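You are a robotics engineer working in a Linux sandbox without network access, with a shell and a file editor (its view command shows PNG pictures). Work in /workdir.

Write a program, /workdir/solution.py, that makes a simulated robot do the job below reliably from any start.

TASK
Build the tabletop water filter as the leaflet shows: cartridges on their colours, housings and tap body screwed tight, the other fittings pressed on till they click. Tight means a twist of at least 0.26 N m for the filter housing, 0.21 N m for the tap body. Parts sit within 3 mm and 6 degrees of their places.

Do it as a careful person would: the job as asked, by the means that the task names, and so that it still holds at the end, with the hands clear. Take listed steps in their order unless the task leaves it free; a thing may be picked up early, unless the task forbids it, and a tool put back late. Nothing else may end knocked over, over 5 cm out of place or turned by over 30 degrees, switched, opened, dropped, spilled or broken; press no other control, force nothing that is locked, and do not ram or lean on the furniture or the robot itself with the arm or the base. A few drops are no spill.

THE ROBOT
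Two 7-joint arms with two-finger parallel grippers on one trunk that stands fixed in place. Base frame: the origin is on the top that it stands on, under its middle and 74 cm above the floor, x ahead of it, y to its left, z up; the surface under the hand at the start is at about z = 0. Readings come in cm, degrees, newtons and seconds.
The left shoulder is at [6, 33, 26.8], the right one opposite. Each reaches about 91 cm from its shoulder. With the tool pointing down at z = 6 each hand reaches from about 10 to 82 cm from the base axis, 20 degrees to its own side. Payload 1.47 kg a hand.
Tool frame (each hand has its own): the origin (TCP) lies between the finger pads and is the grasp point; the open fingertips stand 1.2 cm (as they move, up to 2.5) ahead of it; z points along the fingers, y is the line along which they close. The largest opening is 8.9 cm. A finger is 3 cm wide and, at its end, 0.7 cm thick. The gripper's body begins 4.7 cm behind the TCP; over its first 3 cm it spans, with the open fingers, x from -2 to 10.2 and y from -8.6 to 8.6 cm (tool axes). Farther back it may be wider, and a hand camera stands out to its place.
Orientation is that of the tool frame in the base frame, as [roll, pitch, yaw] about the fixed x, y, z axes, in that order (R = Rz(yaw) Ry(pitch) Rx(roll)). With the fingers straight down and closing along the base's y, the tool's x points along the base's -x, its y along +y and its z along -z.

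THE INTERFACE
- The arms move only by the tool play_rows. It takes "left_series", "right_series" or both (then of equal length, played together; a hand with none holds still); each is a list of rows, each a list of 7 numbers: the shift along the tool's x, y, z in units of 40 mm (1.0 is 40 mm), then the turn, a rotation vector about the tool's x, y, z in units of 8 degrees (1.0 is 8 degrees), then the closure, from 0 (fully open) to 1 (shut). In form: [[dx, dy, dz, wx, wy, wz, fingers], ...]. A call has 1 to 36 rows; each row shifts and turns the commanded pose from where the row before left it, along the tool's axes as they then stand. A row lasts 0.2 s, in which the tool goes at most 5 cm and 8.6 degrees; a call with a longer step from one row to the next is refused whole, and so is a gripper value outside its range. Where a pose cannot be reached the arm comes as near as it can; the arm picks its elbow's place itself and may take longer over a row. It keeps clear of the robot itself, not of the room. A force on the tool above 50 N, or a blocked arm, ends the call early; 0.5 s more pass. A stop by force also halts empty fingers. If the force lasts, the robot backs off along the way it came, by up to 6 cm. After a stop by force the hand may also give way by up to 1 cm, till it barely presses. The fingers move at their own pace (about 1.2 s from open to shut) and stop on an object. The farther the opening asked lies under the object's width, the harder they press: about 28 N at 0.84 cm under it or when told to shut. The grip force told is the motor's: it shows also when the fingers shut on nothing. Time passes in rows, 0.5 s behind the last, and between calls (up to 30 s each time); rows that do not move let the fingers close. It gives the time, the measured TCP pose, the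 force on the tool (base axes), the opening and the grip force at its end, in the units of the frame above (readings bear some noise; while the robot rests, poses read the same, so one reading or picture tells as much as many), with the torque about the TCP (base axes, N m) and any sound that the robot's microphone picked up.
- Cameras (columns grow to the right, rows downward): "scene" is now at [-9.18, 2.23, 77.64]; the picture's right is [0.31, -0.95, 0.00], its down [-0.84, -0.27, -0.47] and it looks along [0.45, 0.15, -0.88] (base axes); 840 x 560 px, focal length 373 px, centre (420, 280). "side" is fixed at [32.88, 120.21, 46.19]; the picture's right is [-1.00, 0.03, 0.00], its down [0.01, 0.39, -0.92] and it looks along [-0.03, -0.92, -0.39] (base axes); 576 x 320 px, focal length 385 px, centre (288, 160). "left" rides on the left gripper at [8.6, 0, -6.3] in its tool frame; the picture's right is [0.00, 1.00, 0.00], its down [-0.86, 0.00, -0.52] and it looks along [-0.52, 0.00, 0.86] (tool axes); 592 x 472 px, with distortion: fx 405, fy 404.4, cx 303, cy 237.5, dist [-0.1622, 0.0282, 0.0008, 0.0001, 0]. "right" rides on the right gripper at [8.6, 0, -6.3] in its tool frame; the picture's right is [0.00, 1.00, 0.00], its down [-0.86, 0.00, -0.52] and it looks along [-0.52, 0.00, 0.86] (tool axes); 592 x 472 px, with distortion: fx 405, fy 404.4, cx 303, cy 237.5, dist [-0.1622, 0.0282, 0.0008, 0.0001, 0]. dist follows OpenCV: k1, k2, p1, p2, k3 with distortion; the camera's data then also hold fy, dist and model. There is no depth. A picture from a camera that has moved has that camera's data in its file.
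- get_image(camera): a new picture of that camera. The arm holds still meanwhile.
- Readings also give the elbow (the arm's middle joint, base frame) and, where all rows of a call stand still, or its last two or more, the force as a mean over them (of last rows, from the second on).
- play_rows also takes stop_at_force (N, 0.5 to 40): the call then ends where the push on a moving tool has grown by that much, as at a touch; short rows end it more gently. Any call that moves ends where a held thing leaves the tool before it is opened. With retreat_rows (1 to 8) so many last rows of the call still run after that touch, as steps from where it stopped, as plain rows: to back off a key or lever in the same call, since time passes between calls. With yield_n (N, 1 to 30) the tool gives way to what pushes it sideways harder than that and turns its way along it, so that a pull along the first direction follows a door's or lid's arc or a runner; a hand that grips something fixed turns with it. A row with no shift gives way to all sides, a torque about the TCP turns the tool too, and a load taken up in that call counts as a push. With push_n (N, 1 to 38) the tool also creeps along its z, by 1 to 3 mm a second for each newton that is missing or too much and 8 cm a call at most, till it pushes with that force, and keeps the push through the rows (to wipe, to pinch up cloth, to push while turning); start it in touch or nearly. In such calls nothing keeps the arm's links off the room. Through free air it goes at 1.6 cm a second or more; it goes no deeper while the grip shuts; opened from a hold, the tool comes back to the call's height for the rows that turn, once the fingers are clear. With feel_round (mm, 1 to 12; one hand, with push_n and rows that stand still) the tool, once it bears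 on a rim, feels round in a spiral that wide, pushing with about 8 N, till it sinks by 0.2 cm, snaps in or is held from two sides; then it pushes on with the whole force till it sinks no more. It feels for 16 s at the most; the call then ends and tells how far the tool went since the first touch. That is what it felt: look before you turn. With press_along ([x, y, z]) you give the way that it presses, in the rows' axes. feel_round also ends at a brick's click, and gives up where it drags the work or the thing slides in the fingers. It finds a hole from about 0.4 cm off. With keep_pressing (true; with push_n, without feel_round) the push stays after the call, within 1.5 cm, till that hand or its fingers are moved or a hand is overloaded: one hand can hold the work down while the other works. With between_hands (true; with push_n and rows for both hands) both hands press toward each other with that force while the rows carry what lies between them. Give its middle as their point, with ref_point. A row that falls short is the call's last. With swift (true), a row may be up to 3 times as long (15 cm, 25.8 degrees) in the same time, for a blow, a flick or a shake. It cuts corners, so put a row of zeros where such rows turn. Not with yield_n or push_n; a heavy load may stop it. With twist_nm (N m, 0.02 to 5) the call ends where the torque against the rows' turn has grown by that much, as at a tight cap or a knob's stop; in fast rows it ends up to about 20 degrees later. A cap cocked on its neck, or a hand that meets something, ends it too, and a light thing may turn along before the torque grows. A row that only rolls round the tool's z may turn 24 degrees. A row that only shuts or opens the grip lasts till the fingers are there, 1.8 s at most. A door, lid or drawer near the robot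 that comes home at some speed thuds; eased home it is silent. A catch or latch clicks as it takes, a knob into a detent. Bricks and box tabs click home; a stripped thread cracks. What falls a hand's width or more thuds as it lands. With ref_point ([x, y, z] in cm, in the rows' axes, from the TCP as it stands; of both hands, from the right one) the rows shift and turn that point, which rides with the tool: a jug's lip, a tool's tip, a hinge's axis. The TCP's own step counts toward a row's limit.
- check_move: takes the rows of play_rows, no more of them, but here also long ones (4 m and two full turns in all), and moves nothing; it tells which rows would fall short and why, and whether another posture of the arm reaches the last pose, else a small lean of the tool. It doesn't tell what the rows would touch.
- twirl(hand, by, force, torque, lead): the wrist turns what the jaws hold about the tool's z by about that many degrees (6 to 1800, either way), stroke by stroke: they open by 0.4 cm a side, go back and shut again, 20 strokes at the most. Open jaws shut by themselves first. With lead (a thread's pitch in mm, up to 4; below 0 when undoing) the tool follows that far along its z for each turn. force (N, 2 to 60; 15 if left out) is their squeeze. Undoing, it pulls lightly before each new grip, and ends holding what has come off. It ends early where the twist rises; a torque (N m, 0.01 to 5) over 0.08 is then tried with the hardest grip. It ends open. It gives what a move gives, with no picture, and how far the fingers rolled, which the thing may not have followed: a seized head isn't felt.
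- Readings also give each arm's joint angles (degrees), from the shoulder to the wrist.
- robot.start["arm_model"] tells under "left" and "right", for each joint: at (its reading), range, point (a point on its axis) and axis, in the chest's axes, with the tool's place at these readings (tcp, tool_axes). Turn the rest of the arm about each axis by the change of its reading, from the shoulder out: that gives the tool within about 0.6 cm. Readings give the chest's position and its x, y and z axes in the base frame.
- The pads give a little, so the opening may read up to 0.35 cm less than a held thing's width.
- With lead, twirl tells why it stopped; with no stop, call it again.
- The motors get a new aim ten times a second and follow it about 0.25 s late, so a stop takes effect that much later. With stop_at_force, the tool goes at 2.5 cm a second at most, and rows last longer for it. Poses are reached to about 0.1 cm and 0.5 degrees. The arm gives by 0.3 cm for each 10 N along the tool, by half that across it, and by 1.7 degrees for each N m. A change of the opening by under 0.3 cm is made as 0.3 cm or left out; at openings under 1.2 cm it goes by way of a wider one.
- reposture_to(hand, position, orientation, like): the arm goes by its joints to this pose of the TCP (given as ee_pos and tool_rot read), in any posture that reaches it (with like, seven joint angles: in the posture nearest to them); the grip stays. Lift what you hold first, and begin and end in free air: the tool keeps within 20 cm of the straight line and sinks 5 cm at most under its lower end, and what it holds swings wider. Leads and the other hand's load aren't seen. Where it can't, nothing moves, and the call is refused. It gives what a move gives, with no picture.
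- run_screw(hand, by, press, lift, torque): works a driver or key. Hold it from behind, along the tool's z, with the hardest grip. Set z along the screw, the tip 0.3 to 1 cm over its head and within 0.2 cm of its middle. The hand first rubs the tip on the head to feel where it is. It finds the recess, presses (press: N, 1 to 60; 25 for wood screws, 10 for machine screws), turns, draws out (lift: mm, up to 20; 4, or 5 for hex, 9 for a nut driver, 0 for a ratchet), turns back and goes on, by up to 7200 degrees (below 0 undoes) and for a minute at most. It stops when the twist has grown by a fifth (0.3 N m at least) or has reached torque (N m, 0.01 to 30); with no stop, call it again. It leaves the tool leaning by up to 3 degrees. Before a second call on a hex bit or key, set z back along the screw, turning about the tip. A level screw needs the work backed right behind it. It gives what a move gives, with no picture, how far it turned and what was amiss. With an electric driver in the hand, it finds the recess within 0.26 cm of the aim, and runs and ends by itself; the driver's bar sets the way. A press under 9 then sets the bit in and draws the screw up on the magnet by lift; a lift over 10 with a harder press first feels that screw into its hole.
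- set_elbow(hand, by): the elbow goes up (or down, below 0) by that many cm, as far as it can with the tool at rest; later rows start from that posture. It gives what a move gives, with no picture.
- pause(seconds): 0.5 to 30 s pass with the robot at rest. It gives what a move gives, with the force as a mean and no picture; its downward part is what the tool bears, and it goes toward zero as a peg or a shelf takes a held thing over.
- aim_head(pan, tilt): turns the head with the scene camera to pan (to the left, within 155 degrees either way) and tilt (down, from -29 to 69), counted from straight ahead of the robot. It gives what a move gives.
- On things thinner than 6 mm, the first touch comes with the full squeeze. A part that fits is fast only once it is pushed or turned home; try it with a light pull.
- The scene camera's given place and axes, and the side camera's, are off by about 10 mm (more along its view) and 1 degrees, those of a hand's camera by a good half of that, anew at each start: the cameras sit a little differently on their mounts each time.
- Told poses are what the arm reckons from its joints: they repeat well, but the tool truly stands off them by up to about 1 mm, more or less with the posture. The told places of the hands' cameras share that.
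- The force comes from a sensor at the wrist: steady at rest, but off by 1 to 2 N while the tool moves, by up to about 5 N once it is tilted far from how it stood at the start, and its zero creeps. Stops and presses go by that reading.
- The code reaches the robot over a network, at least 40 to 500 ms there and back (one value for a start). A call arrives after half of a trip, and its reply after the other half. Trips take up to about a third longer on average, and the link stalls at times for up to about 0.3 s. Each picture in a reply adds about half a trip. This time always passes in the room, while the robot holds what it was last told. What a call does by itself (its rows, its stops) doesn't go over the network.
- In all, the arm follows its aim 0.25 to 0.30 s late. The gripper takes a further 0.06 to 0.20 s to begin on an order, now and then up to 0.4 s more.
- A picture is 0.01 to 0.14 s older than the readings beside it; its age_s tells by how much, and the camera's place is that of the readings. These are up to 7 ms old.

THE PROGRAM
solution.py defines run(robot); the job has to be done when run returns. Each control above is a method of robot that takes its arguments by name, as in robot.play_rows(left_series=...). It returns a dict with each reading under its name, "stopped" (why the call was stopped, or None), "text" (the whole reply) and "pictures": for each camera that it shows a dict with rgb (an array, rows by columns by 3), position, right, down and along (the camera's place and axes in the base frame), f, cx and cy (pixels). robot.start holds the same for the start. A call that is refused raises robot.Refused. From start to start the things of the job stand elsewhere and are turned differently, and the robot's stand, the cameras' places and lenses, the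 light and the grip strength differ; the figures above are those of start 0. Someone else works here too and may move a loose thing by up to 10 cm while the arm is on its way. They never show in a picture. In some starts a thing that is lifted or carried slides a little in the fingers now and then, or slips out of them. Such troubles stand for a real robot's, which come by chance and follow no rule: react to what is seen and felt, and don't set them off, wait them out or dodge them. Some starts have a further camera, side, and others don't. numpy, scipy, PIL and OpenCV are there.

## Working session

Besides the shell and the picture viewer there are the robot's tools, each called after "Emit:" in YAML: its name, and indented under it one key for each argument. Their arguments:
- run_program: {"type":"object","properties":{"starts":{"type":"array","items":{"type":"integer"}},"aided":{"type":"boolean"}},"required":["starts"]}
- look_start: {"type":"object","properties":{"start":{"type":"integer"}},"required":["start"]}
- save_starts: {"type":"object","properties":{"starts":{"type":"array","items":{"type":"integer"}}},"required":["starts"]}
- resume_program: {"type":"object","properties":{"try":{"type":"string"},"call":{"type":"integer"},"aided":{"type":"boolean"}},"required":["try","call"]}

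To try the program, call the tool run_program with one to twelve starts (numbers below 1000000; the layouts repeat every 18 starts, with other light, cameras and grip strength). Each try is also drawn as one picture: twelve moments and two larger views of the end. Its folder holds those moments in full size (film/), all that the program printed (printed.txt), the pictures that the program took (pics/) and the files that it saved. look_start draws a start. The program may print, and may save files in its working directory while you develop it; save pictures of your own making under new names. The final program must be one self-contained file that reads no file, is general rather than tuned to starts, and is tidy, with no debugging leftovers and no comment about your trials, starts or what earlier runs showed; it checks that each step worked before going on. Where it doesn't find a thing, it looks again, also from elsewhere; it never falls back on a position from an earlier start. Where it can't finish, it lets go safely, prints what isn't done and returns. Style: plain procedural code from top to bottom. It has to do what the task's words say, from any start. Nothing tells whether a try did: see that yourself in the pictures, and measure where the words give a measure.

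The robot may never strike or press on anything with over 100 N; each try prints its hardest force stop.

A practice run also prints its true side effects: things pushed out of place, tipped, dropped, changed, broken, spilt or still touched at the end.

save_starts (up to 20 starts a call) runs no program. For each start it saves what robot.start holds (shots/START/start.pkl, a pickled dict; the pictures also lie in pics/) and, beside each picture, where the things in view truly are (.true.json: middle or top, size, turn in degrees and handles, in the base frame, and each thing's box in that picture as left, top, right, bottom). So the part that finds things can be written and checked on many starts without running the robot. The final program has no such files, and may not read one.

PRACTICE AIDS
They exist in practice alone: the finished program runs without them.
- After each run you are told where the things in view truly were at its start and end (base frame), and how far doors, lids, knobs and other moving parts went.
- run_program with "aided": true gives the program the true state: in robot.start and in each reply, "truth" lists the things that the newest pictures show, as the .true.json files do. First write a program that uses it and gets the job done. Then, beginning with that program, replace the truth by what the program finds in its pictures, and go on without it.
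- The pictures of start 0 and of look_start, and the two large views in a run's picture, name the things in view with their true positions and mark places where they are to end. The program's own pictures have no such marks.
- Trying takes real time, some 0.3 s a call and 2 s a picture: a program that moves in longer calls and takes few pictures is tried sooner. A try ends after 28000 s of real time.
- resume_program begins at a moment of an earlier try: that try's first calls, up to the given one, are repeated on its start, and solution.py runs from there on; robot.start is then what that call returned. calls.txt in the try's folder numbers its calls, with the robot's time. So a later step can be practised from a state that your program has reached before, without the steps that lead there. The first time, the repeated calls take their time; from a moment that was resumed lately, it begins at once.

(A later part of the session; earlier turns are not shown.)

Emit:
run_program:
  starts: [0,1,2,3,4,5,6,7,8,9,10,11]
  aided: true

```text
start 0: the program ran to its end; ended at 67 s after 30 calls; force stops 0; side effects: none; picture: runs/006_start0/film.png
truly, at the start (base frame, cm): filter base middle [37.6, 21.1, 3.1], turned -96.0 degrees; sealing ring middle [26.4, 63.6, 1.4], turned -90.0 degrees; yellow cartridge middle [52.2, 36.7, 4.6], turned 145.0 degrees; sealing ring middle [26.4, 55.0, 1.4], turned -90.0 degrees; black cartridge middle [35.4, 73.8, 4.6], turned 71.0 degrees; sealing ring middle [26.4, 46.4, 1.4], turned -90.0 degrees; green cartridge middle [35.0, 55.0, 5.1], turned -90.0 degrees; tap washer middle [26.9, -20.6, 1.5], turned -88.0 degrees; drip well middle [35.2, -20.4, 1.4], turned -88.0 degrees; drip grid middle [34.9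, -11.1, 1.8], turned -88.0 degrees; filter housing middle [56.1, 61.2, 2.8], turned -133.0 degrees; filter housing middle [43.6, 55.0, 5.6], turned -90.0 degrees; filter housing middle [41.2, 49.9, 3.3], turned 56.0 degrees; red elbow middle [20.3, 31.5, 0.8], turned -48.0 degrees; orange elbow middle [24.0, -3.2, 1.4], turned 9.0 degrees; pressure gauge middle [12.0, -4.8, 1.7], turned 151.0 degrees
truly, at the end (base frame, cm): filter base middle [37.6, 21.1, 3.1], turned -96.0 degrees; sealing ring middle [26.4, 63.6, 1.4], turned -90.0 degrees; yellow cartridge middle [52.2, 36.7, 4.6], turned 145.0 degrees; sealing ring middle [26.4, 55.0, 1.4], turned -90.0 degrees; black cartridge middle [35.4, 73.8, 4.6], turned 71.0 degrees; sealing ring middle [26.4, 46.4, 1.4], turned -90.0 degrees; green cartridge middle [35.0, 55.0, 5.1], turned -90.0 degrees; tap washer middle [26.9, -20.6, 1.5], turned -88.0 degrees; drip well middle [35.2, -20.4, 1.4], turned -88.0 degrees; drip grid middle [34.9, -11.1, 1.8], turned -88.0 degrees; filter housing middle [56.1, 61.2, 2.8], turned -133.0 degrees; filter housing middle [43.6, 55.0, 5.6], turned -90.0 degrees; filter housing middle [41.2, 49.9, 3.3], turned 56.0 degrees; red elbow middle [20.3, 31.5, 0.8], turned -48.0 degrees; orange elbow middle [24.0, -3.2, 1.4], turned 9.0 degrees; pressure gauge middle [12.0, -4.8, 1.7], turned 151.0 degrees
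66.4 292

start 1: the program ran to its end; ended at 62 s after 29 calls; force stops 0; side effects: none; picture: runs/006_start1/film.png
truly, at the start (base frame, cm): filter base middle [29.3, -8.2, 3.1], turned 106.0 degrees; sealing ring middle [26.4, 33.6, 1.4], turned -90.0 degrees; yellow cartridge middle [13.1, 6.8, 4.6], turned -21.0 degrees; sealing ring middle [26.4, 25.0, 1.4], turned -90.0 degrees; black cartridge middle [50.9, 4.5, 4.6], turned 15.0 degrees; sealing ring middle [26.4, 16.4, 1.4], turned -90.0 degrees; green cartridge middle [37.3, 20.2, 5.1], turned -3.0 degrees; tap washer middle [26.7, -51.1, 1.5], turned -90.0 degrees; drip well middle [11.7, -52.8, 0.9], turned 134.0 degrees; drip grid middle [35.0, -41.8, 1.8], turned -90.0 degrees; filter housing middle [49.9, 40.0, 2.8], turned 125.0 degrees; filter housing middle [43.6, 25.0, 5.6], turned -90.0 degrees; filter housing middle [43.6, 16.4, 5.6], turned -90.0 degrees; red elbow middle [12.5, -20.3, 0.8], turned -57.0 degrees; orange elbow middle [45.3, -23.5, 0.8], turned 160.0 degrees; pressure gauge middle [38.0, -32.8, 2.2], turned -18.0 degrees
truly, at the end (base frame, cm): filter base middle [29.3, -8.2, 3.1], turned 106.0 degrees; sealing ring middle [26.4, 33.6, 1.4], turned -90.0 degrees; yellow cartridge middle [13.1, 6.8, 4.6], turned -21.0 degrees; sealing ring middle [26.4, 25.0, 1.4], turned -90.0 degrees; black cartridge middle [50.9, 4.5, 4.6], turned 15.0 degrees; sealing ring middle [26.4, 16.4, 1.4], turned -90.0 degrees; green cartridge middle [37.3, 20.2, 5.1], turned -3.0 degrees; tap washer middle [26.7, -51.1, 1.5], turned -90.0 degrees; drip well middle [11.7, -52.8, 0.9], turned 134.0 degrees; drip grid middle [35.0, -41.8, 1.8], turned -90.0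 degrees; filter housing middle [49.9, 40.0, 2.8], turned 125.0 degrees; filter housing middle [43.6, 25.0, 5.6], turned -90.0 degrees; filter housing middle [43.6, 16.4, 5.6], turned -90.0 degrees; red elbow middle [12.5, -20.3, 0.8], turned -57.0 degrees; orange elbow middle [45.3, -23.5, 0.8], turned 160.0 degrees; pressure gauge middle [38.0, -32.8, 2.2], turned -18.0 degrees
61.3 272

start 2: the program ran to its end; ended at 58 s after 30 calls; force stops 0; side effects: none; picture: runs/006_start2/film.png
truly, at the start (base frame, cm): filter base middle [32.4, 3.3, 3.1], turned -90.0 degrees; sealing ring middle [27.8, 43.6, 1.4], turned -90.0 degrees; yellow cartridge middle [46.8, 44.3, 5.1], turned 176.0 degrees; sealing ring middle [27.8, 35.0, 1.4], turned -90.0 degrees; black cartridge middle [29.0, 52.9, 4.6], turned 61.0 degrees; sealing ring middle [27.7, 26.4, 1.4], turned -90.0 degrees; green cartridge middle [38.0, 38.2, 5.1], turned -24.0 degrees; tap washer middle [27.6, -45.1, 1.5], turned -88.0 degrees; drip well middle [35.9, -44.8, 1.4], turned -88.0 degrees; drip grid middle [35.5, -35.5, 1.8], turned -88.0 degrees; filter housing middle [54.4, 21.2, 2.8], turned -2.0 degrees; filter housing middle [45.0, 34.9, 5.6], turned -90.0 degrees; filter housing middle [44.9, 26.3, 5.6], turned -90.0 degrees; red elbow middle [16.2, -5.6, 0.8], turned 69.0 degrees; orange elbow middle [31.9, -22.4, 1.2], turned 98.0 degrees; pressure gauge middle [47.4, -16.7, 1.7], turned 164.0 degrees
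truly, at the end (base frame, cm): filter base middle [32.4, 3.3, 3.1], turned -90.0 degrees; sealing ring middle [27.8, 43.6, 1.4], turned -90.0 degrees; yellow cartridge middle [46.8, 44.3, 5.1], turned 176.0 degrees; sealing ring middle [27.8, 35.0, 1.4], turned -90.0 degrees; black cartridge middle [29.0, 52.9, 4.6], turned 61.0 degrees; sealing ring middle [27.7, 26.4, 1.4], turned -90.0 degrees; green cartridge middle [38.0, 38.2, 5.1], turned -24.0 degrees; tap washer middle [27.6, -45.1, 1.5], turned -88.0 degrees; drip well middle [35.9, -44.8, 1.4], turned -88.0 degrees; drip grid middle [35.5, -35.5, 1.8], turned -88.0 degrees; filter housing middle [54.4, 21.2, 2.8], turned -2.0 degrees; filter housing middle [45.0, 34.9, 5.6], turned -90.0 degrees; filter housing middle [44.9, 26.3, 5.6], turned -90.0 degrees; red elbow middle [16.2, -5.6, 0.8], turned 69.0 degrees; orange elbow middle [31.9, -22.4, 1.2], turned 98.0 degrees; pressure gauge middle [47.4, -16.7, 1.7], turned 164.0 degrees
57.5 251

start 3: the program ran to its end; ended at 54 s after 29 calls; force stops 0; side effects: none; picture: runs/006_start3/film.png
truly, at the start (base frame, cm): filter base middle [32.9, -20.3, 3.1], turned -92.0 degrees; sealing ring middle [25.5, 22.5, 1.4], turned -90.0 degrees; yellow cartridge middle [28.0, 36.7, 4.6], turned -66.0 degrees; sealing ring middle [25.5, 13.9, 1.4], turned -90.0 degrees; black cartridge middle [6.2, -13.3, 4.6], turned -144.0 degrees; sealing ring middle [25.4, 5.3, 1.4], turned -90.0 degrees; green cartridge middle [32.8, 12.5, 5.1], turned -123.0 degrees; tap washer middle [28.0, -62.1, 1.5], turned -89.0 degrees; drip well middle [36.3, -62.0, 1.4], turned -89.0 degrees; drip grid middle [36.1, -52.7, 1.8], turned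 -89.0 degrees; filter housing middle [55.4, 6.4, 2.8], turned 27.0 degrees; filter housing middle [42.7, 13.9, 5.6], turned -90.0 degrees; filter housing middle [42.6, 5.3, 5.6], turned -90.0 degrees; red elbow middle [40.0, -42.4, 1.4], turned 109.0 degrees; orange elbow middle [44.6, -32.7, 0.8], turned -154.0 degrees; pressure gauge middle [16.8, -26.5, 1.7], turned -135.0 degrees
truly, at the end (base frame, cm): filter base middle [32.9, -20.3, 3.1], turned -92.0 degrees; sealing ring middle [25.5, 22.5, 1.4], turned -90.0 degrees; yellow cartridge middle [28.0, 36.7, 4.6], turned -66.0 degrees; sealing ring middle [25.5, 13.9, 1.4], turned -90.0 degrees; black cartridge middle [6.2, -13.3, 4.6], turned -144.0 degrees; sealing ring middle [25.4, 5.3, 1.4], turned -90.0 degrees; green cartridge middle [32.8, 12.5, 5.1], turned -123.0 degrees; tap washer middle [28.0, -62.1, 1.5], turned -89.0 degrees; drip well middle [36.3, -62.0, 1.4], turned -89.0 degrees; drip grid middle [36.1, -52.7, 1.8], turned -89.0 degrees; filter housing middle [55.4, 6.4, 2.8], turned 27.0 degrees; filter housing middle [42.7, 13.9, 5.6], turned -90.0 degrees; filter housing middle [42.6, 5.3, 5.6], turned -90.0 degrees; red elbow middle [40.0, -42.4, 1.4], turned 109.0 degrees; orange elbow middle [44.6, -32.7, 0.8], turned -154.0 degrees; pressure gauge middle [16.8, -26.5, 1.7], turned -135.0 degrees
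53.6 232

start 4: the program ran to its end; ended at 54 s after 29 calls; force stops 0; side effects: none; picture: runs/006_start4/film.png
truly, at the start (base frame, cm): filter base middle [34.0, -8.5, 3.1], turned -90.0 degrees; sealing ring middle [25.8, 33.9, 1.4], turned -90.0 degrees; yellow cartridge middle [30.3, 43.8, 4.6], turned 7.0 degrees; sealing ring middle [25.8, 25.3, 1.4], turned -90.0 degrees; black cartridge middle [63.4, 24.0, 4.6], turned 16.0 degrees; sealing ring middle [25.8, 16.7, 1.4], turned -90.0 degrees; green cartridge middle [34.6, 29.1, 5.1], turned -86.0 degrees; tap washer middle [27.8, -52.8, 1.5], turned -90.0 degrees; drip well middle [36.1, -52.7, 1.4], turned -90.0 degrees; drip grid middle [36.0, -43.4, 1.8], turned -90.0 degrees; filter housing middle [43.0, 33.9, 5.6], turned -90.0 degrees; filter housing middle [42.5, 25.1, 3.3], turned -34.0 degrees; filter housing middle [43.0, 16.7, 5.6], turned -90.0 degrees; red elbow middle [46.9, -15.0, 0.8], turned 72.0 degrees; orange elbow middle [20.6, -20.0, 0.8], turned -44.0 degrees; pressure gauge middle [13.2, -49.8, 1.7], turned 11.0 degrees
truly, at the end (base frame, cm): filter base middle [34.0, -8.5, 3.1], turned -90.0 degrees; sealing ring middle [25.8, 33.9, 1.4], turned -90.0 degrees; yellow cartridge middle [30.3, 43.8, 4.6], turned 7.0 degrees; sealing ring middle [25.8, 25.3, 1.4], turned -90.0 degrees; black cartridge middle [63.4, 24.0, 4.6], turned 16.0 degrees; sealing ring middle [25.8, 16.7, 1.4], turned -90.0 degrees; green cartridge middle [34.6, 29.1, 5.1], turned -86.0 degrees; tap washer middle [27.8, -52.8, 1.5], turned -90.0 degrees; drip well middle [36.1, -52.7, 1.4], turned -90.0 degrees; drip grid middle [36.0, -43.4, 1.8], turned -90.0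 degrees; filter housing middle [43.0, 33.9, 5.6], turned -90.0 degrees; filter housing middle [42.5, 25.1, 3.3], turned -34.0 degrees; filter housing middle [43.0, 16.7, 5.6], turned -90.0 degrees; red elbow middle [46.9, -15.0, 0.8], turned 72.0 degrees; orange elbow middle [20.6, -20.0, 0.8], turned -44.0 degrees; pressure gauge middle [13.2, -49.8, 1.7], turned 11.0 degrees
53.6 256

start 5: the program ran to its end; ended at 56 s after 30 calls; force stops 0; side effects: none; picture: runs/006_start5/film.png
truly, at the start (base frame, cm): filter base middle [27.2, -5.2, 3.1], turned -88.0 degrees; sealing ring middle [21.0, 38.3, 1.4], turned -91.0 degrees; yellow cartridge middle [58.3, 7.5, 4.6], turned 18.0 degrees; sealing ring middle [20.8, 29.7, 1.4], turned -91.0 degrees; black cartridge middle [54.2, 22.7, 4.6], turned -16.0 degrees; sealing ring middle [20.7, 21.1, 1.4], turned -91.0 degrees; green cartridge middle [28.6, 30.3, 5.1], turned -173.0 degrees; tap washer middle [22.1, -46.2, 1.5], turned -94.0 degrees; drip well middle [30.4, -46.8, 1.4], turned -94.0 degrees; drip grid middle [31.1, -37.5, 1.8], turned -94.0 degrees; filter housing middle [9.6, 47.2, 2.8], turned 133.0 degrees; filter housing middle [38.0, 29.4, 5.6], turned -91.0 degrees; filter housing middle [37.9, 20.8, 5.6], turned -91.0 degrees; red elbow middle [22.6, -58.7, 0.8], turned -128.0 degrees; pressure gauge middle [7.0, -17.0, 1.7], turned -118.0 degrees; flow knob middle [22.6, -39.6, 1.6], turned -94.0 degrees
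truly, at the end (base frame, cm): filter base middle [27.2, -5.2, 3.1], turned -88.0 degrees; sealing ring middle [21.0, 38.3, 1.4], turned -91.0 degrees; yellow cartridge middle [58.3, 7.5, 4.6], turned 18.0 degrees; sealing ring middle [20.8, 29.7, 1.4], turned -91.0 degrees; black cartridge middle [54.2, 22.7, 4.6], turned -16.0 degrees; sealing ring middle [20.7, 21.1, 1.4], turned -91.0 degrees; green cartridge middle [28.6, 30.3, 5.1], turned -173.0 degrees; tap washer middle [22.1, -46.2, 1.5], turned -94.0 degrees; drip well middle [30.4, -46.8, 1.4], turned -94.0 degrees; drip grid middle [31.1, -37.5, 1.8], turned -94.0 degrees; filter housing middle [9.6, 47.2, 2.8], turned 133.0 degrees; filter housing middle [38.0, 29.4, 5.6], turned -91.0 degrees; filter housing middle [37.9, 20.8, 5.6], turned -91.0 degrees; red elbow middle [22.6, -58.7, 0.8], turned -128.0 degrees; orange elbow middle [7.4, -46.1, 0.8], turned -122.0 degrees; pressure gauge middle [7.0, -17.0, 1.7], turned -118.0 degrees
55.7 252

start 6: the program ran to its end; ended at 55 s after 30 calls; force stops 0; side effects: none; picture: runs/006_start6/film.png
truly, at the start (base frame, cm): filter base middle [28.0, -1.3, 3.1], turned -90.0 degrees; sealing ring middle [21.4, 38.6, 1.4], turned -90.0 degrees; yellow cartridge middle [45.7, 9.2, 4.6], turned -113.0 degrees; sealing ring middle [21.4, 30.0, 1.4], turned -90.0 degrees; black cartridge middle [26.4, 48.9, 4.6], turned -154.0 degrees; sealing ring middle [21.4, 21.4, 1.4], turned -90.0 degrees; green cartridge middle [29.9, 27.7, 5.1], turned -134.0 degrees; tap washer middle [23.5, -47.1, 1.5], turned -89.0 degrees; drip well middle [31.8, -46.9, 1.4], turned -89.0 degrees; drip grid middle [31.7, -37.6, 1.8], turned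 -89.0 degrees; filter housing middle [49.6, 45.5, 2.8], turned 43.0 degrees; filter housing middle [38.6, 30.0, 5.6], turned -90.0 degrees; filter housing middle [38.6, 21.4, 5.6], turned -90.0 degrees; red elbow middle [23.8, -24.0, 1.1], turned 122.0 degrees; pressure gauge middle [13.2, -10.7, 1.7], turned -122.0 degrees; flow knob middle [2.2, -13.8, 1.1], turned -118.0 degrees
truly, at the end (base frame, cm): filter base middle [28.0, -1.3, 3.1], turned -90.0 degrees; sealing ring middle [21.4, 38.6, 1.4], turned -90.0 degrees; yellow cartridge middle [45.7, 9.2, 4.6], turned -113.0 degrees; sealing ring middle [21.4, 30.0, 1.4], turned -90.0 degrees; black cartridge middle [26.4, 48.9, 4.6], turned -154.0 degrees; sealing ring middle [21.4, 21.4, 1.4], turned -90.0 degrees; green cartridge middle [29.9, 27.7, 5.1], turned -134.0 degrees; tap washer middle [23.5, -47.1, 1.5], turned -89.0 degrees; drip well middle [31.8, -46.9, 1.4], turned -89.0 degrees; drip grid middle [31.7, -37.6, 1.8], turned -89.0 degrees; filter housing middle [49.6, 45.5, 2.8], turned 43.0 degrees; filter housing middle [38.6, 30.0, 5.6], turned -90.0 degrees; filter housing middle [38.6, 21.4, 5.6], turned -90.0 degrees; red elbow middle [23.8, -24.0, 1.1], turned 122.0 degrees; orange elbow middle [2.7, -41.5, 0.8], turned 47.0 degrees; pressure gauge middle [13.2, -10.7, 1.7], turned -122.0 degrees
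55.1 250

start 7: the program ran to its end; ended at 60 s after 30 calls; force stops 0; side effects: none; picture: runs/006_start7/film.png
truly, at the start (base frame, cm): filter base middle [30.4, 9.6, 3.1], turned -93.0 degrees; sealing ring middle [26.4, 53.6, 1.4], turned -90.0 degrees; yellow cartridge middle [45.6, 52.9, 5.1], turned -93.0 degrees; sealing ring middle [26.4, 45.0, 1.4], turned -90.0 degrees; black cartridge middle [53.5, 29.2, 4.6], turned -144.0 degrees; sealing ring middle [26.4, 36.4, 1.4], turned -90.0 degrees; green cartridge middle [32.9, 48.2, 5.1], turned -13.0 degrees; tap washer middle [26.4, -32.8, 1.5], turned -92.0 degrees; drip well middle [34.7, -33.0, 1.4], turned -92.0 degrees; drip grid middle [34.9, -23.7, 1.8], turned -92.0 degrees; filter housing middle [40.0, 63.8, 2.8], turned -46.0 degrees; filter housing middle [43.6, 45.0, 5.6], turned -90.0 degrees; filter housing middle [43.6, 36.4, 5.6], turned -90.0 degrees; red elbow middle [11.5, 1.9, 0.8], turned -34.0 degrees; orange elbow middle [24.3, -13.5, 1.4], turned 145.0 degrees; pressure gauge middle [47.0, 4.3, 1.7], turned -151.0 degrees
truly, at the end (base frame, cm): filter base middle [30.4, 9.6, 3.1], turned -93.0 degrees; sealing ring middle [26.4, 53.6, 1.4], turned -90.0 degrees; yellow cartridge middle [45.6, 52.9, 5.1], turned -93.0 degrees; sealing ring middle [26.4, 45.0, 1.4], turned -90.0 degrees; black cartridge middle [53.5, 29.2, 4.6], turned -144.0 degrees; sealing ring middle [26.4, 36.4, 1.4], turned -90.0 degrees; green cartridge middle [32.9, 48.2, 5.1], turned -13.0 degrees; tap washer middle [26.4, -32.8, 1.5], turned -92.0 degrees; drip well middle [34.7, -33.0, 1.4], turned -92.0 degrees; drip grid middle [34.9, -23.7, 1.8], turned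 -92.0 degrees; filter housing middle [40.0, 63.8, 2.8], turned -46.0 degrees; filter housing middle [43.6, 45.0, 5.6], turned -90.0 degrees; filter housing middle [43.6, 36.4, 5.6], turned -90.0 degrees; red elbow middle [11.5, 1.9, 0.8], turned -34.0 degrees; orange elbow middle [24.3, -13.5, 1.4], turned 145.0 degrees; pressure gauge middle [47.0, 4.3, 1.7], turned -151.0 degrees
59.3 270

start 8: the program ran to its end; ended at 55 s after 29 calls; force stops 0; side effects: none; picture: runs/006_start8/film.png
truly, at the start (base frame, cm): filter base middle [32.7, -8.6, 3.1], turned -89.0 degrees; sealing ring middle [27.0, 32.7, 1.4], turned -90.0 degrees; yellow cartridge middle [55.1, 8.7, 4.6], turned 131.0 degrees; sealing ring middle [27.0, 24.1, 1.4], turned -90.0 degrees; black cartridge middle [29.0, 41.9, 4.6], turned 63.0 degrees; sealing ring middle [27.0, 15.5, 1.4], turned -90.0 degrees; green cartridge middle [38.0, 22.2, 5.1], turned 88.0 degrees; tap washer middle [26.5, -50.3, 1.5], turned -94.0 degrees; drip well middle [34.8, -50.9, 1.4], turned -94.0 degrees; drip grid middle [35.5, -41.6, 1.8], turned -94.0 degrees; filter housing middle [35.8, 29.0, 3.3], turned -123.0 degrees; filter housing middle [44.2, 24.0, 5.6], turned -90.0 degrees; filter housing middle [44.2, 15.4, 5.6], turned -90.0 degrees; red elbow middle [29.0, -62.0, 0.8], turned -80.0 degrees; orange elbow middle [21.6, -34.8, 0.8], turned -111.0 degrees; pressure gauge middle [16.8, -18.3, 1.7], turned -167.0 degrees
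truly, at the end (base frame, cm): filter base middle [32.7, -8.6, 3.1], turned -89.0 degrees; sealing ring middle [27.0, 32.7, 1.4], turned -90.0 degrees; yellow cartridge middle [55.1, 8.7, 4.6], turned 131.0 degrees; sealing ring middle [27.0, 24.1, 1.4], turned -90.0 degrees; black cartridge middle [29.0, 41.9, 4.6], turned 63.0 degrees; sealing ring middle [27.0, 15.5, 1.4], turned -90.0 degrees; green cartridge middle [38.0, 22.2, 5.1], turned 88.0 degrees; tap washer middle [26.5, -50.3, 1.5], turned -94.0 degrees; drip well middle [34.8, -50.9, 1.4], turned -94.0 degrees; drip grid middle [35.5, -41.6, 1.8], turned -94.0 degrees; filter housing middle [35.8, 29.0, 3.3], turned -123.0 degrees; filter housing middle [44.2, 24.0, 5.6], turned -90.0 degrees; filter housing middle [44.2, 15.4, 5.6], turned -90.0 degrees; red elbow middle [29.0, -62.0, 0.8], turned -80.0 degrees; orange elbow middle [21.6, -34.8, 0.8], turned -111.0 degrees; pressure gauge middle [16.8, -18.3, 1.7], turned -167.0 degrees
54.6 255

start 9: the program ran to its end; ended at 64 s after 30 calls; force stops 0; side effects: none; picture: runs/006_start9/film.png
truly, at the start (base frame, cm): filter base middle [29.0, 6.5, 3.1], turned -90.0 degrees; sealing ring middle [21.4, 48.6, 1.4], turned -90.0 degrees; yellow cartridge middle [19.9, 60.2, 4.6], turned -104.0 degrees; sealing ring middle [21.4, 40.0, 1.4], turned -90.0 degrees; black cartridge middle [47.3, 18.5, 4.6], turned 150.0 degrees; sealing ring middle [21.4, 31.4, 1.4], turned -90.0 degrees; green cartridge middle [31.6, 37.5, 5.1], turned 27.0 degrees; tap washer middle [21.2, -35.8, 1.5], turned -90.0 degrees; drip well middle [29.5, -35.8, 1.4], turned -90.0 degrees; drip grid middle [29.5, -26.5, 1.8], turned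 -90.0 degrees; filter housing middle [32.7, 57.4, 2.8], turned -33.0 degrees; filter housing middle [38.6, 40.0, 5.6], turned -90.0 degrees; filter housing middle [38.6, 31.4, 5.6], turned -90.0 degrees; red elbow middle [14.6, -4.4, 0.8], turned -91.0 degrees; orange elbow middle [16.7, -10.5, 0.8], turned 23.0 degrees; pressure gauge middle [19.7, -18.0, 2.2], turned 172.0 degrees
truly, at the end (base frame, cm): filter base middle [29.0, 6.5, 3.1], turned -90.0 degrees; sealing ring middle [21.4, 48.6, 1.4], turned -90.0 degrees; yellow cartridge middle [19.9, 60.2, 4.6], turned -104.0 degrees; sealing ring middle [21.4, 40.0, 1.4], turned -90.0 degrees; black cartridge middle [47.3, 18.5, 4.6], turned 150.0 degrees; sealing ring middle [21.4, 31.4, 1.4], turned -90.0 degrees; green cartridge middle [31.6, 37.5, 5.1], turned 27.0 degrees; tap washer middle [21.2, -35.8, 1.5], turned -90.0 degrees; drip well middle [29.5, -35.8, 1.4], turned -90.0 degrees; drip grid middle [29.5, -26.5, 1.8], turned -90.0 degrees; filter housing middle [32.7, 57.4, 2.8], turned -33.0 degrees; filter housing middle [38.6, 40.0, 5.6], turned -90.0 degrees; filter housing middle [38.6, 31.4, 5.6], turned -90.0 degrees; red elbow middle [14.6, -4.4, 0.8], turned -91.0 degrees; orange elbow middle [16.7, -10.5, 0.8], turned 23.0 degrees; pressure gauge middle [19.7, -18.0, 2.2], turned 172.0 degrees
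63.4 280

start 10: the program ran to its end; ended at 68 s after 30 calls; force stops 0; side effects: none; picture: runs/006_start10/film.png
truly, at the start (base frame, cm): filter base middle [34.0, -3.5, 3.1], turned -90.0 degrees; sealing ring middle [26.4, 38.6, 1.4], turned -90.0 degrees; yellow cartridge middle [21.0, 11.0, 4.6], turned 121.0 degrees; sealing ring middle [26.4, 30.0, 1.4], turned -90.0 degrees; black cartridge middle [54.9, 31.4, 4.6], turned -178.0 degrees; sealing ring middle [26.4, 21.4, 1.4], turned -90.0 degrees; green cartridge middle [35.8, 36.0, 5.1], turned 64.0 degrees; tap washer middle [26.2, -45.8, 1.5], turned -90.0 degrees; drip well middle [11.0, -11.2, 0.9], turned 73.0 degrees; drip grid middle [34.5, -36.5, 1.8], turned -90.0 degrees; filter housing middle [54.8, 10.3, 2.8], turned 139.0 degrees; filter housing middle [43.6, 30.0, 5.6], turned -90.0 degrees; filter housing middle [38.2, 22.6, 3.3], turned -94.0 degrees; red elbow middle [11.0, -21.8, 0.8], turned 42.0 degrees; orange elbow middle [50.3, -27.3, 0.8], turned -29.0 degrees; pressure gauge middle [31.0, -26.9, 2.2], turned 128.0 degrees
truly, at the end (base frame, cm): filter base middle [34.0, -3.5, 3.1], turned -90.0 degrees; sealing ring middle [26.4, 38.6, 1.4], turned -90.0 degrees; yellow cartridge middle [21.0, 11.0, 4.6], turned 121.0 degrees; sealing ring middle [26.4, 30.0, 1.4], turned -90.0 degrees; black cartridge middle [54.9, 31.4, 4.6], turned -178.0 degrees; sealing ring middle [26.4, 21.4, 1.4], turned -90.0 degrees; green cartridge middle [35.8, 36.0, 5.1], turned 64.0 degrees; tap washer middle [26.2, -45.8, 1.5], turned -90.0 degrees; drip well middle [11.0, -11.2, 0.9], turned 73.0 degrees; drip grid middle [34.5, -36.5, 1.8], turned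 -90.0 degrees; filter housing middle [54.8, 10.3, 2.8], turned 139.0 degrees; filter housing middle [43.6, 30.0, 5.6], turned -90.0 degrees; filter housing middle [38.2, 22.6, 3.3], turned -94.0 degrees; red elbow middle [11.0, -21.8, 0.8], turned 42.0 degrees; orange elbow middle [50.3, -27.3, 0.8], turned -29.0 degrees; pressure gauge middle [31.0, -26.9, 2.2], turned 128.0 degrees
67.2 286

start 11: the program ran to its end; ended at 53 s after 29 calls; force stops 0; side effects: none; picture: runs/006_start11/film.png
truly, at the start (base frame, cm): filter base middle [34.0, -8.5, 3.1], turned -90.0 degrees; sealing ring middle [28.1, 31.2, 1.4], turned -87.0 degrees; yellow cartridge middle [6.7, 22.4, 4.6], turned 136.0 degrees; sealing ring middle [28.5, 22.6, 1.4], turned -87.0 degrees; black cartridge middle [58.2, 35.2, 4.6], turned 149.0 degrees; sealing ring middle [28.9, 14.0, 1.4], turned -87.0 degrees; green cartridge middle [37.9, 18.8, 5.1], turned 70.0 degrees; tap washer middle [27.8, -53.6, 1.5], turned -92.0 degrees; drip well middle [36.1, -54.0, 1.4], turned -92.0 degrees; drip grid middle [36.5, -44.7, 1.8], turned -92.0 degrees; filter housing middle [29.5, 43.0, 2.8], turned 160.0 degrees; filter housing middle [45.7, 23.5, 5.6], turned -87.0 degrees; filter housing middle [46.1, 14.9, 5.6], turned -87.0 degrees; red elbow middle [26.3, -28.7, 0.8], turned -54.0 degrees; orange elbow middle [47.4, -22.2, 0.8], turned -36.0 degrees; pressure gauge middle [18.5, -32.4, 1.7], turned 86.0 degrees
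truly, at the end (base frame, cm): filter base middle [34.0, -8.5, 3.1], turned -90.0 degrees; sealing ring middle [28.1, 31.2, 1.4], turned -87.0 degrees; yellow cartridge middle [6.7, 22.4, 4.6], turned 136.0 degrees; sealing ring middle [28.5, 22.6, 1.4], turned -87.0 degrees; black cartridge middle [58.2, 35.2, 4.6], turned 149.0 degrees; sealing ring middle [28.9, 14.0, 1.4], turned -87.0 degrees; green cartridge middle [37.9, 18.8, 5.1], turned 70.0 degrees; tap washer middle [27.8, -53.6, 1.5], turned -92.0 degrees; drip well middle [36.1, -54.0, 1.4], turned -92.0 degrees; drip grid middle [36.5, -44.7, 1.8], turned -92.0 degrees; filter housing middle [29.5, 43.0, 2.8], turned 160.0 degrees; filter housing middle [45.7, 23.5, 5.6], turned -87.0 degrees; filter housing middle [46.1, 14.9, 5.6], turned -87.0 degrees; red elbow middle [26.3, -28.7, 0.8], turned -54.0 degrees; orange elbow middle [47.4, -22.2, 0.8], turned -36.0 degrees; pressure gauge middle [18.5, -32.4, 1.7], turned 86.0 degrees
52.9 240
```

```bash
cat /tmp/top.txt
```

```text
top - 07:34:52 up 44 min,  0 users,  load average: 0.09, 0.14, 0.09
Tasks: 97 total, 1 running, 96 sleep, 0 d-sleep, 0 stopped, 0 zombie
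%Cpu(s):  0.0 us,  0.0 sy,  0.0 ni,100.0 id,  0.0 wa,  0.0 hi,  0.0 si,  0.0 st 
MiB Mem :   3984.7 total,   3279.8 free,    571.9 used,    354.0 buff/cache     
MiB Swap:      0.0 total,      0.0 free,      0.0 used.   3412.8 avail Mem 

  PID USER      PR  NI    VIRT    RES    SHR S  %CPU  %MEM     TIME+ COMMAND
    1 root      10 -10   70916  17248   9976 S   0.0   0.4   0:11.32 process_a+
    2 root      20   0       0      0      0 S   0.0   0.0   0:00.00 kthreadd
    3 root      20   0       0      0      0 S   0.0   0.0   0:00.00 pool_work+
    4 root       0 -20       0      0      0 I   0.0   0.0   0:00.00 kworker/R+
    5 root       0 -20       0      0      0 I   0.0   0.0   0:00.00 kworker/R+
    6 root       0 -20       0      0      0 I   0.0   0.0   0:00.00 kworker/R+
    7 root       0 -20       0      0      0 I   0.0   0.0   0:00.00 kworker/R+
    8 root       0 -20       0      0      0 I   0.0   0.0   0:00.00 kworker/R+
```

```bash
cd /workdir && ls && wc -l src/*.py x/*.py *.py
```

```text
__pycache__
build.py
cal1.pkl
cal1.py
core.py
dev.py
fake.py
kin0.py
lib0.py
mont.py
ov.py
pics
runs
shots
solution.py
src
start0
t1.py
u.py
v
x
   86 src/10_head.py
  138 src/20_arm.py
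  142 src/30_move.py
   25 x/survey.py
    5 build.py
   65 cal1.py
  365 core.py
   14 dev.py
   21 fake.py
   21 kin0.py
   40 lib0.py
   13 mont.py
   20 ov.py
  405 solution.py
    9 t1.py
   45 u.py
 1414 total
```

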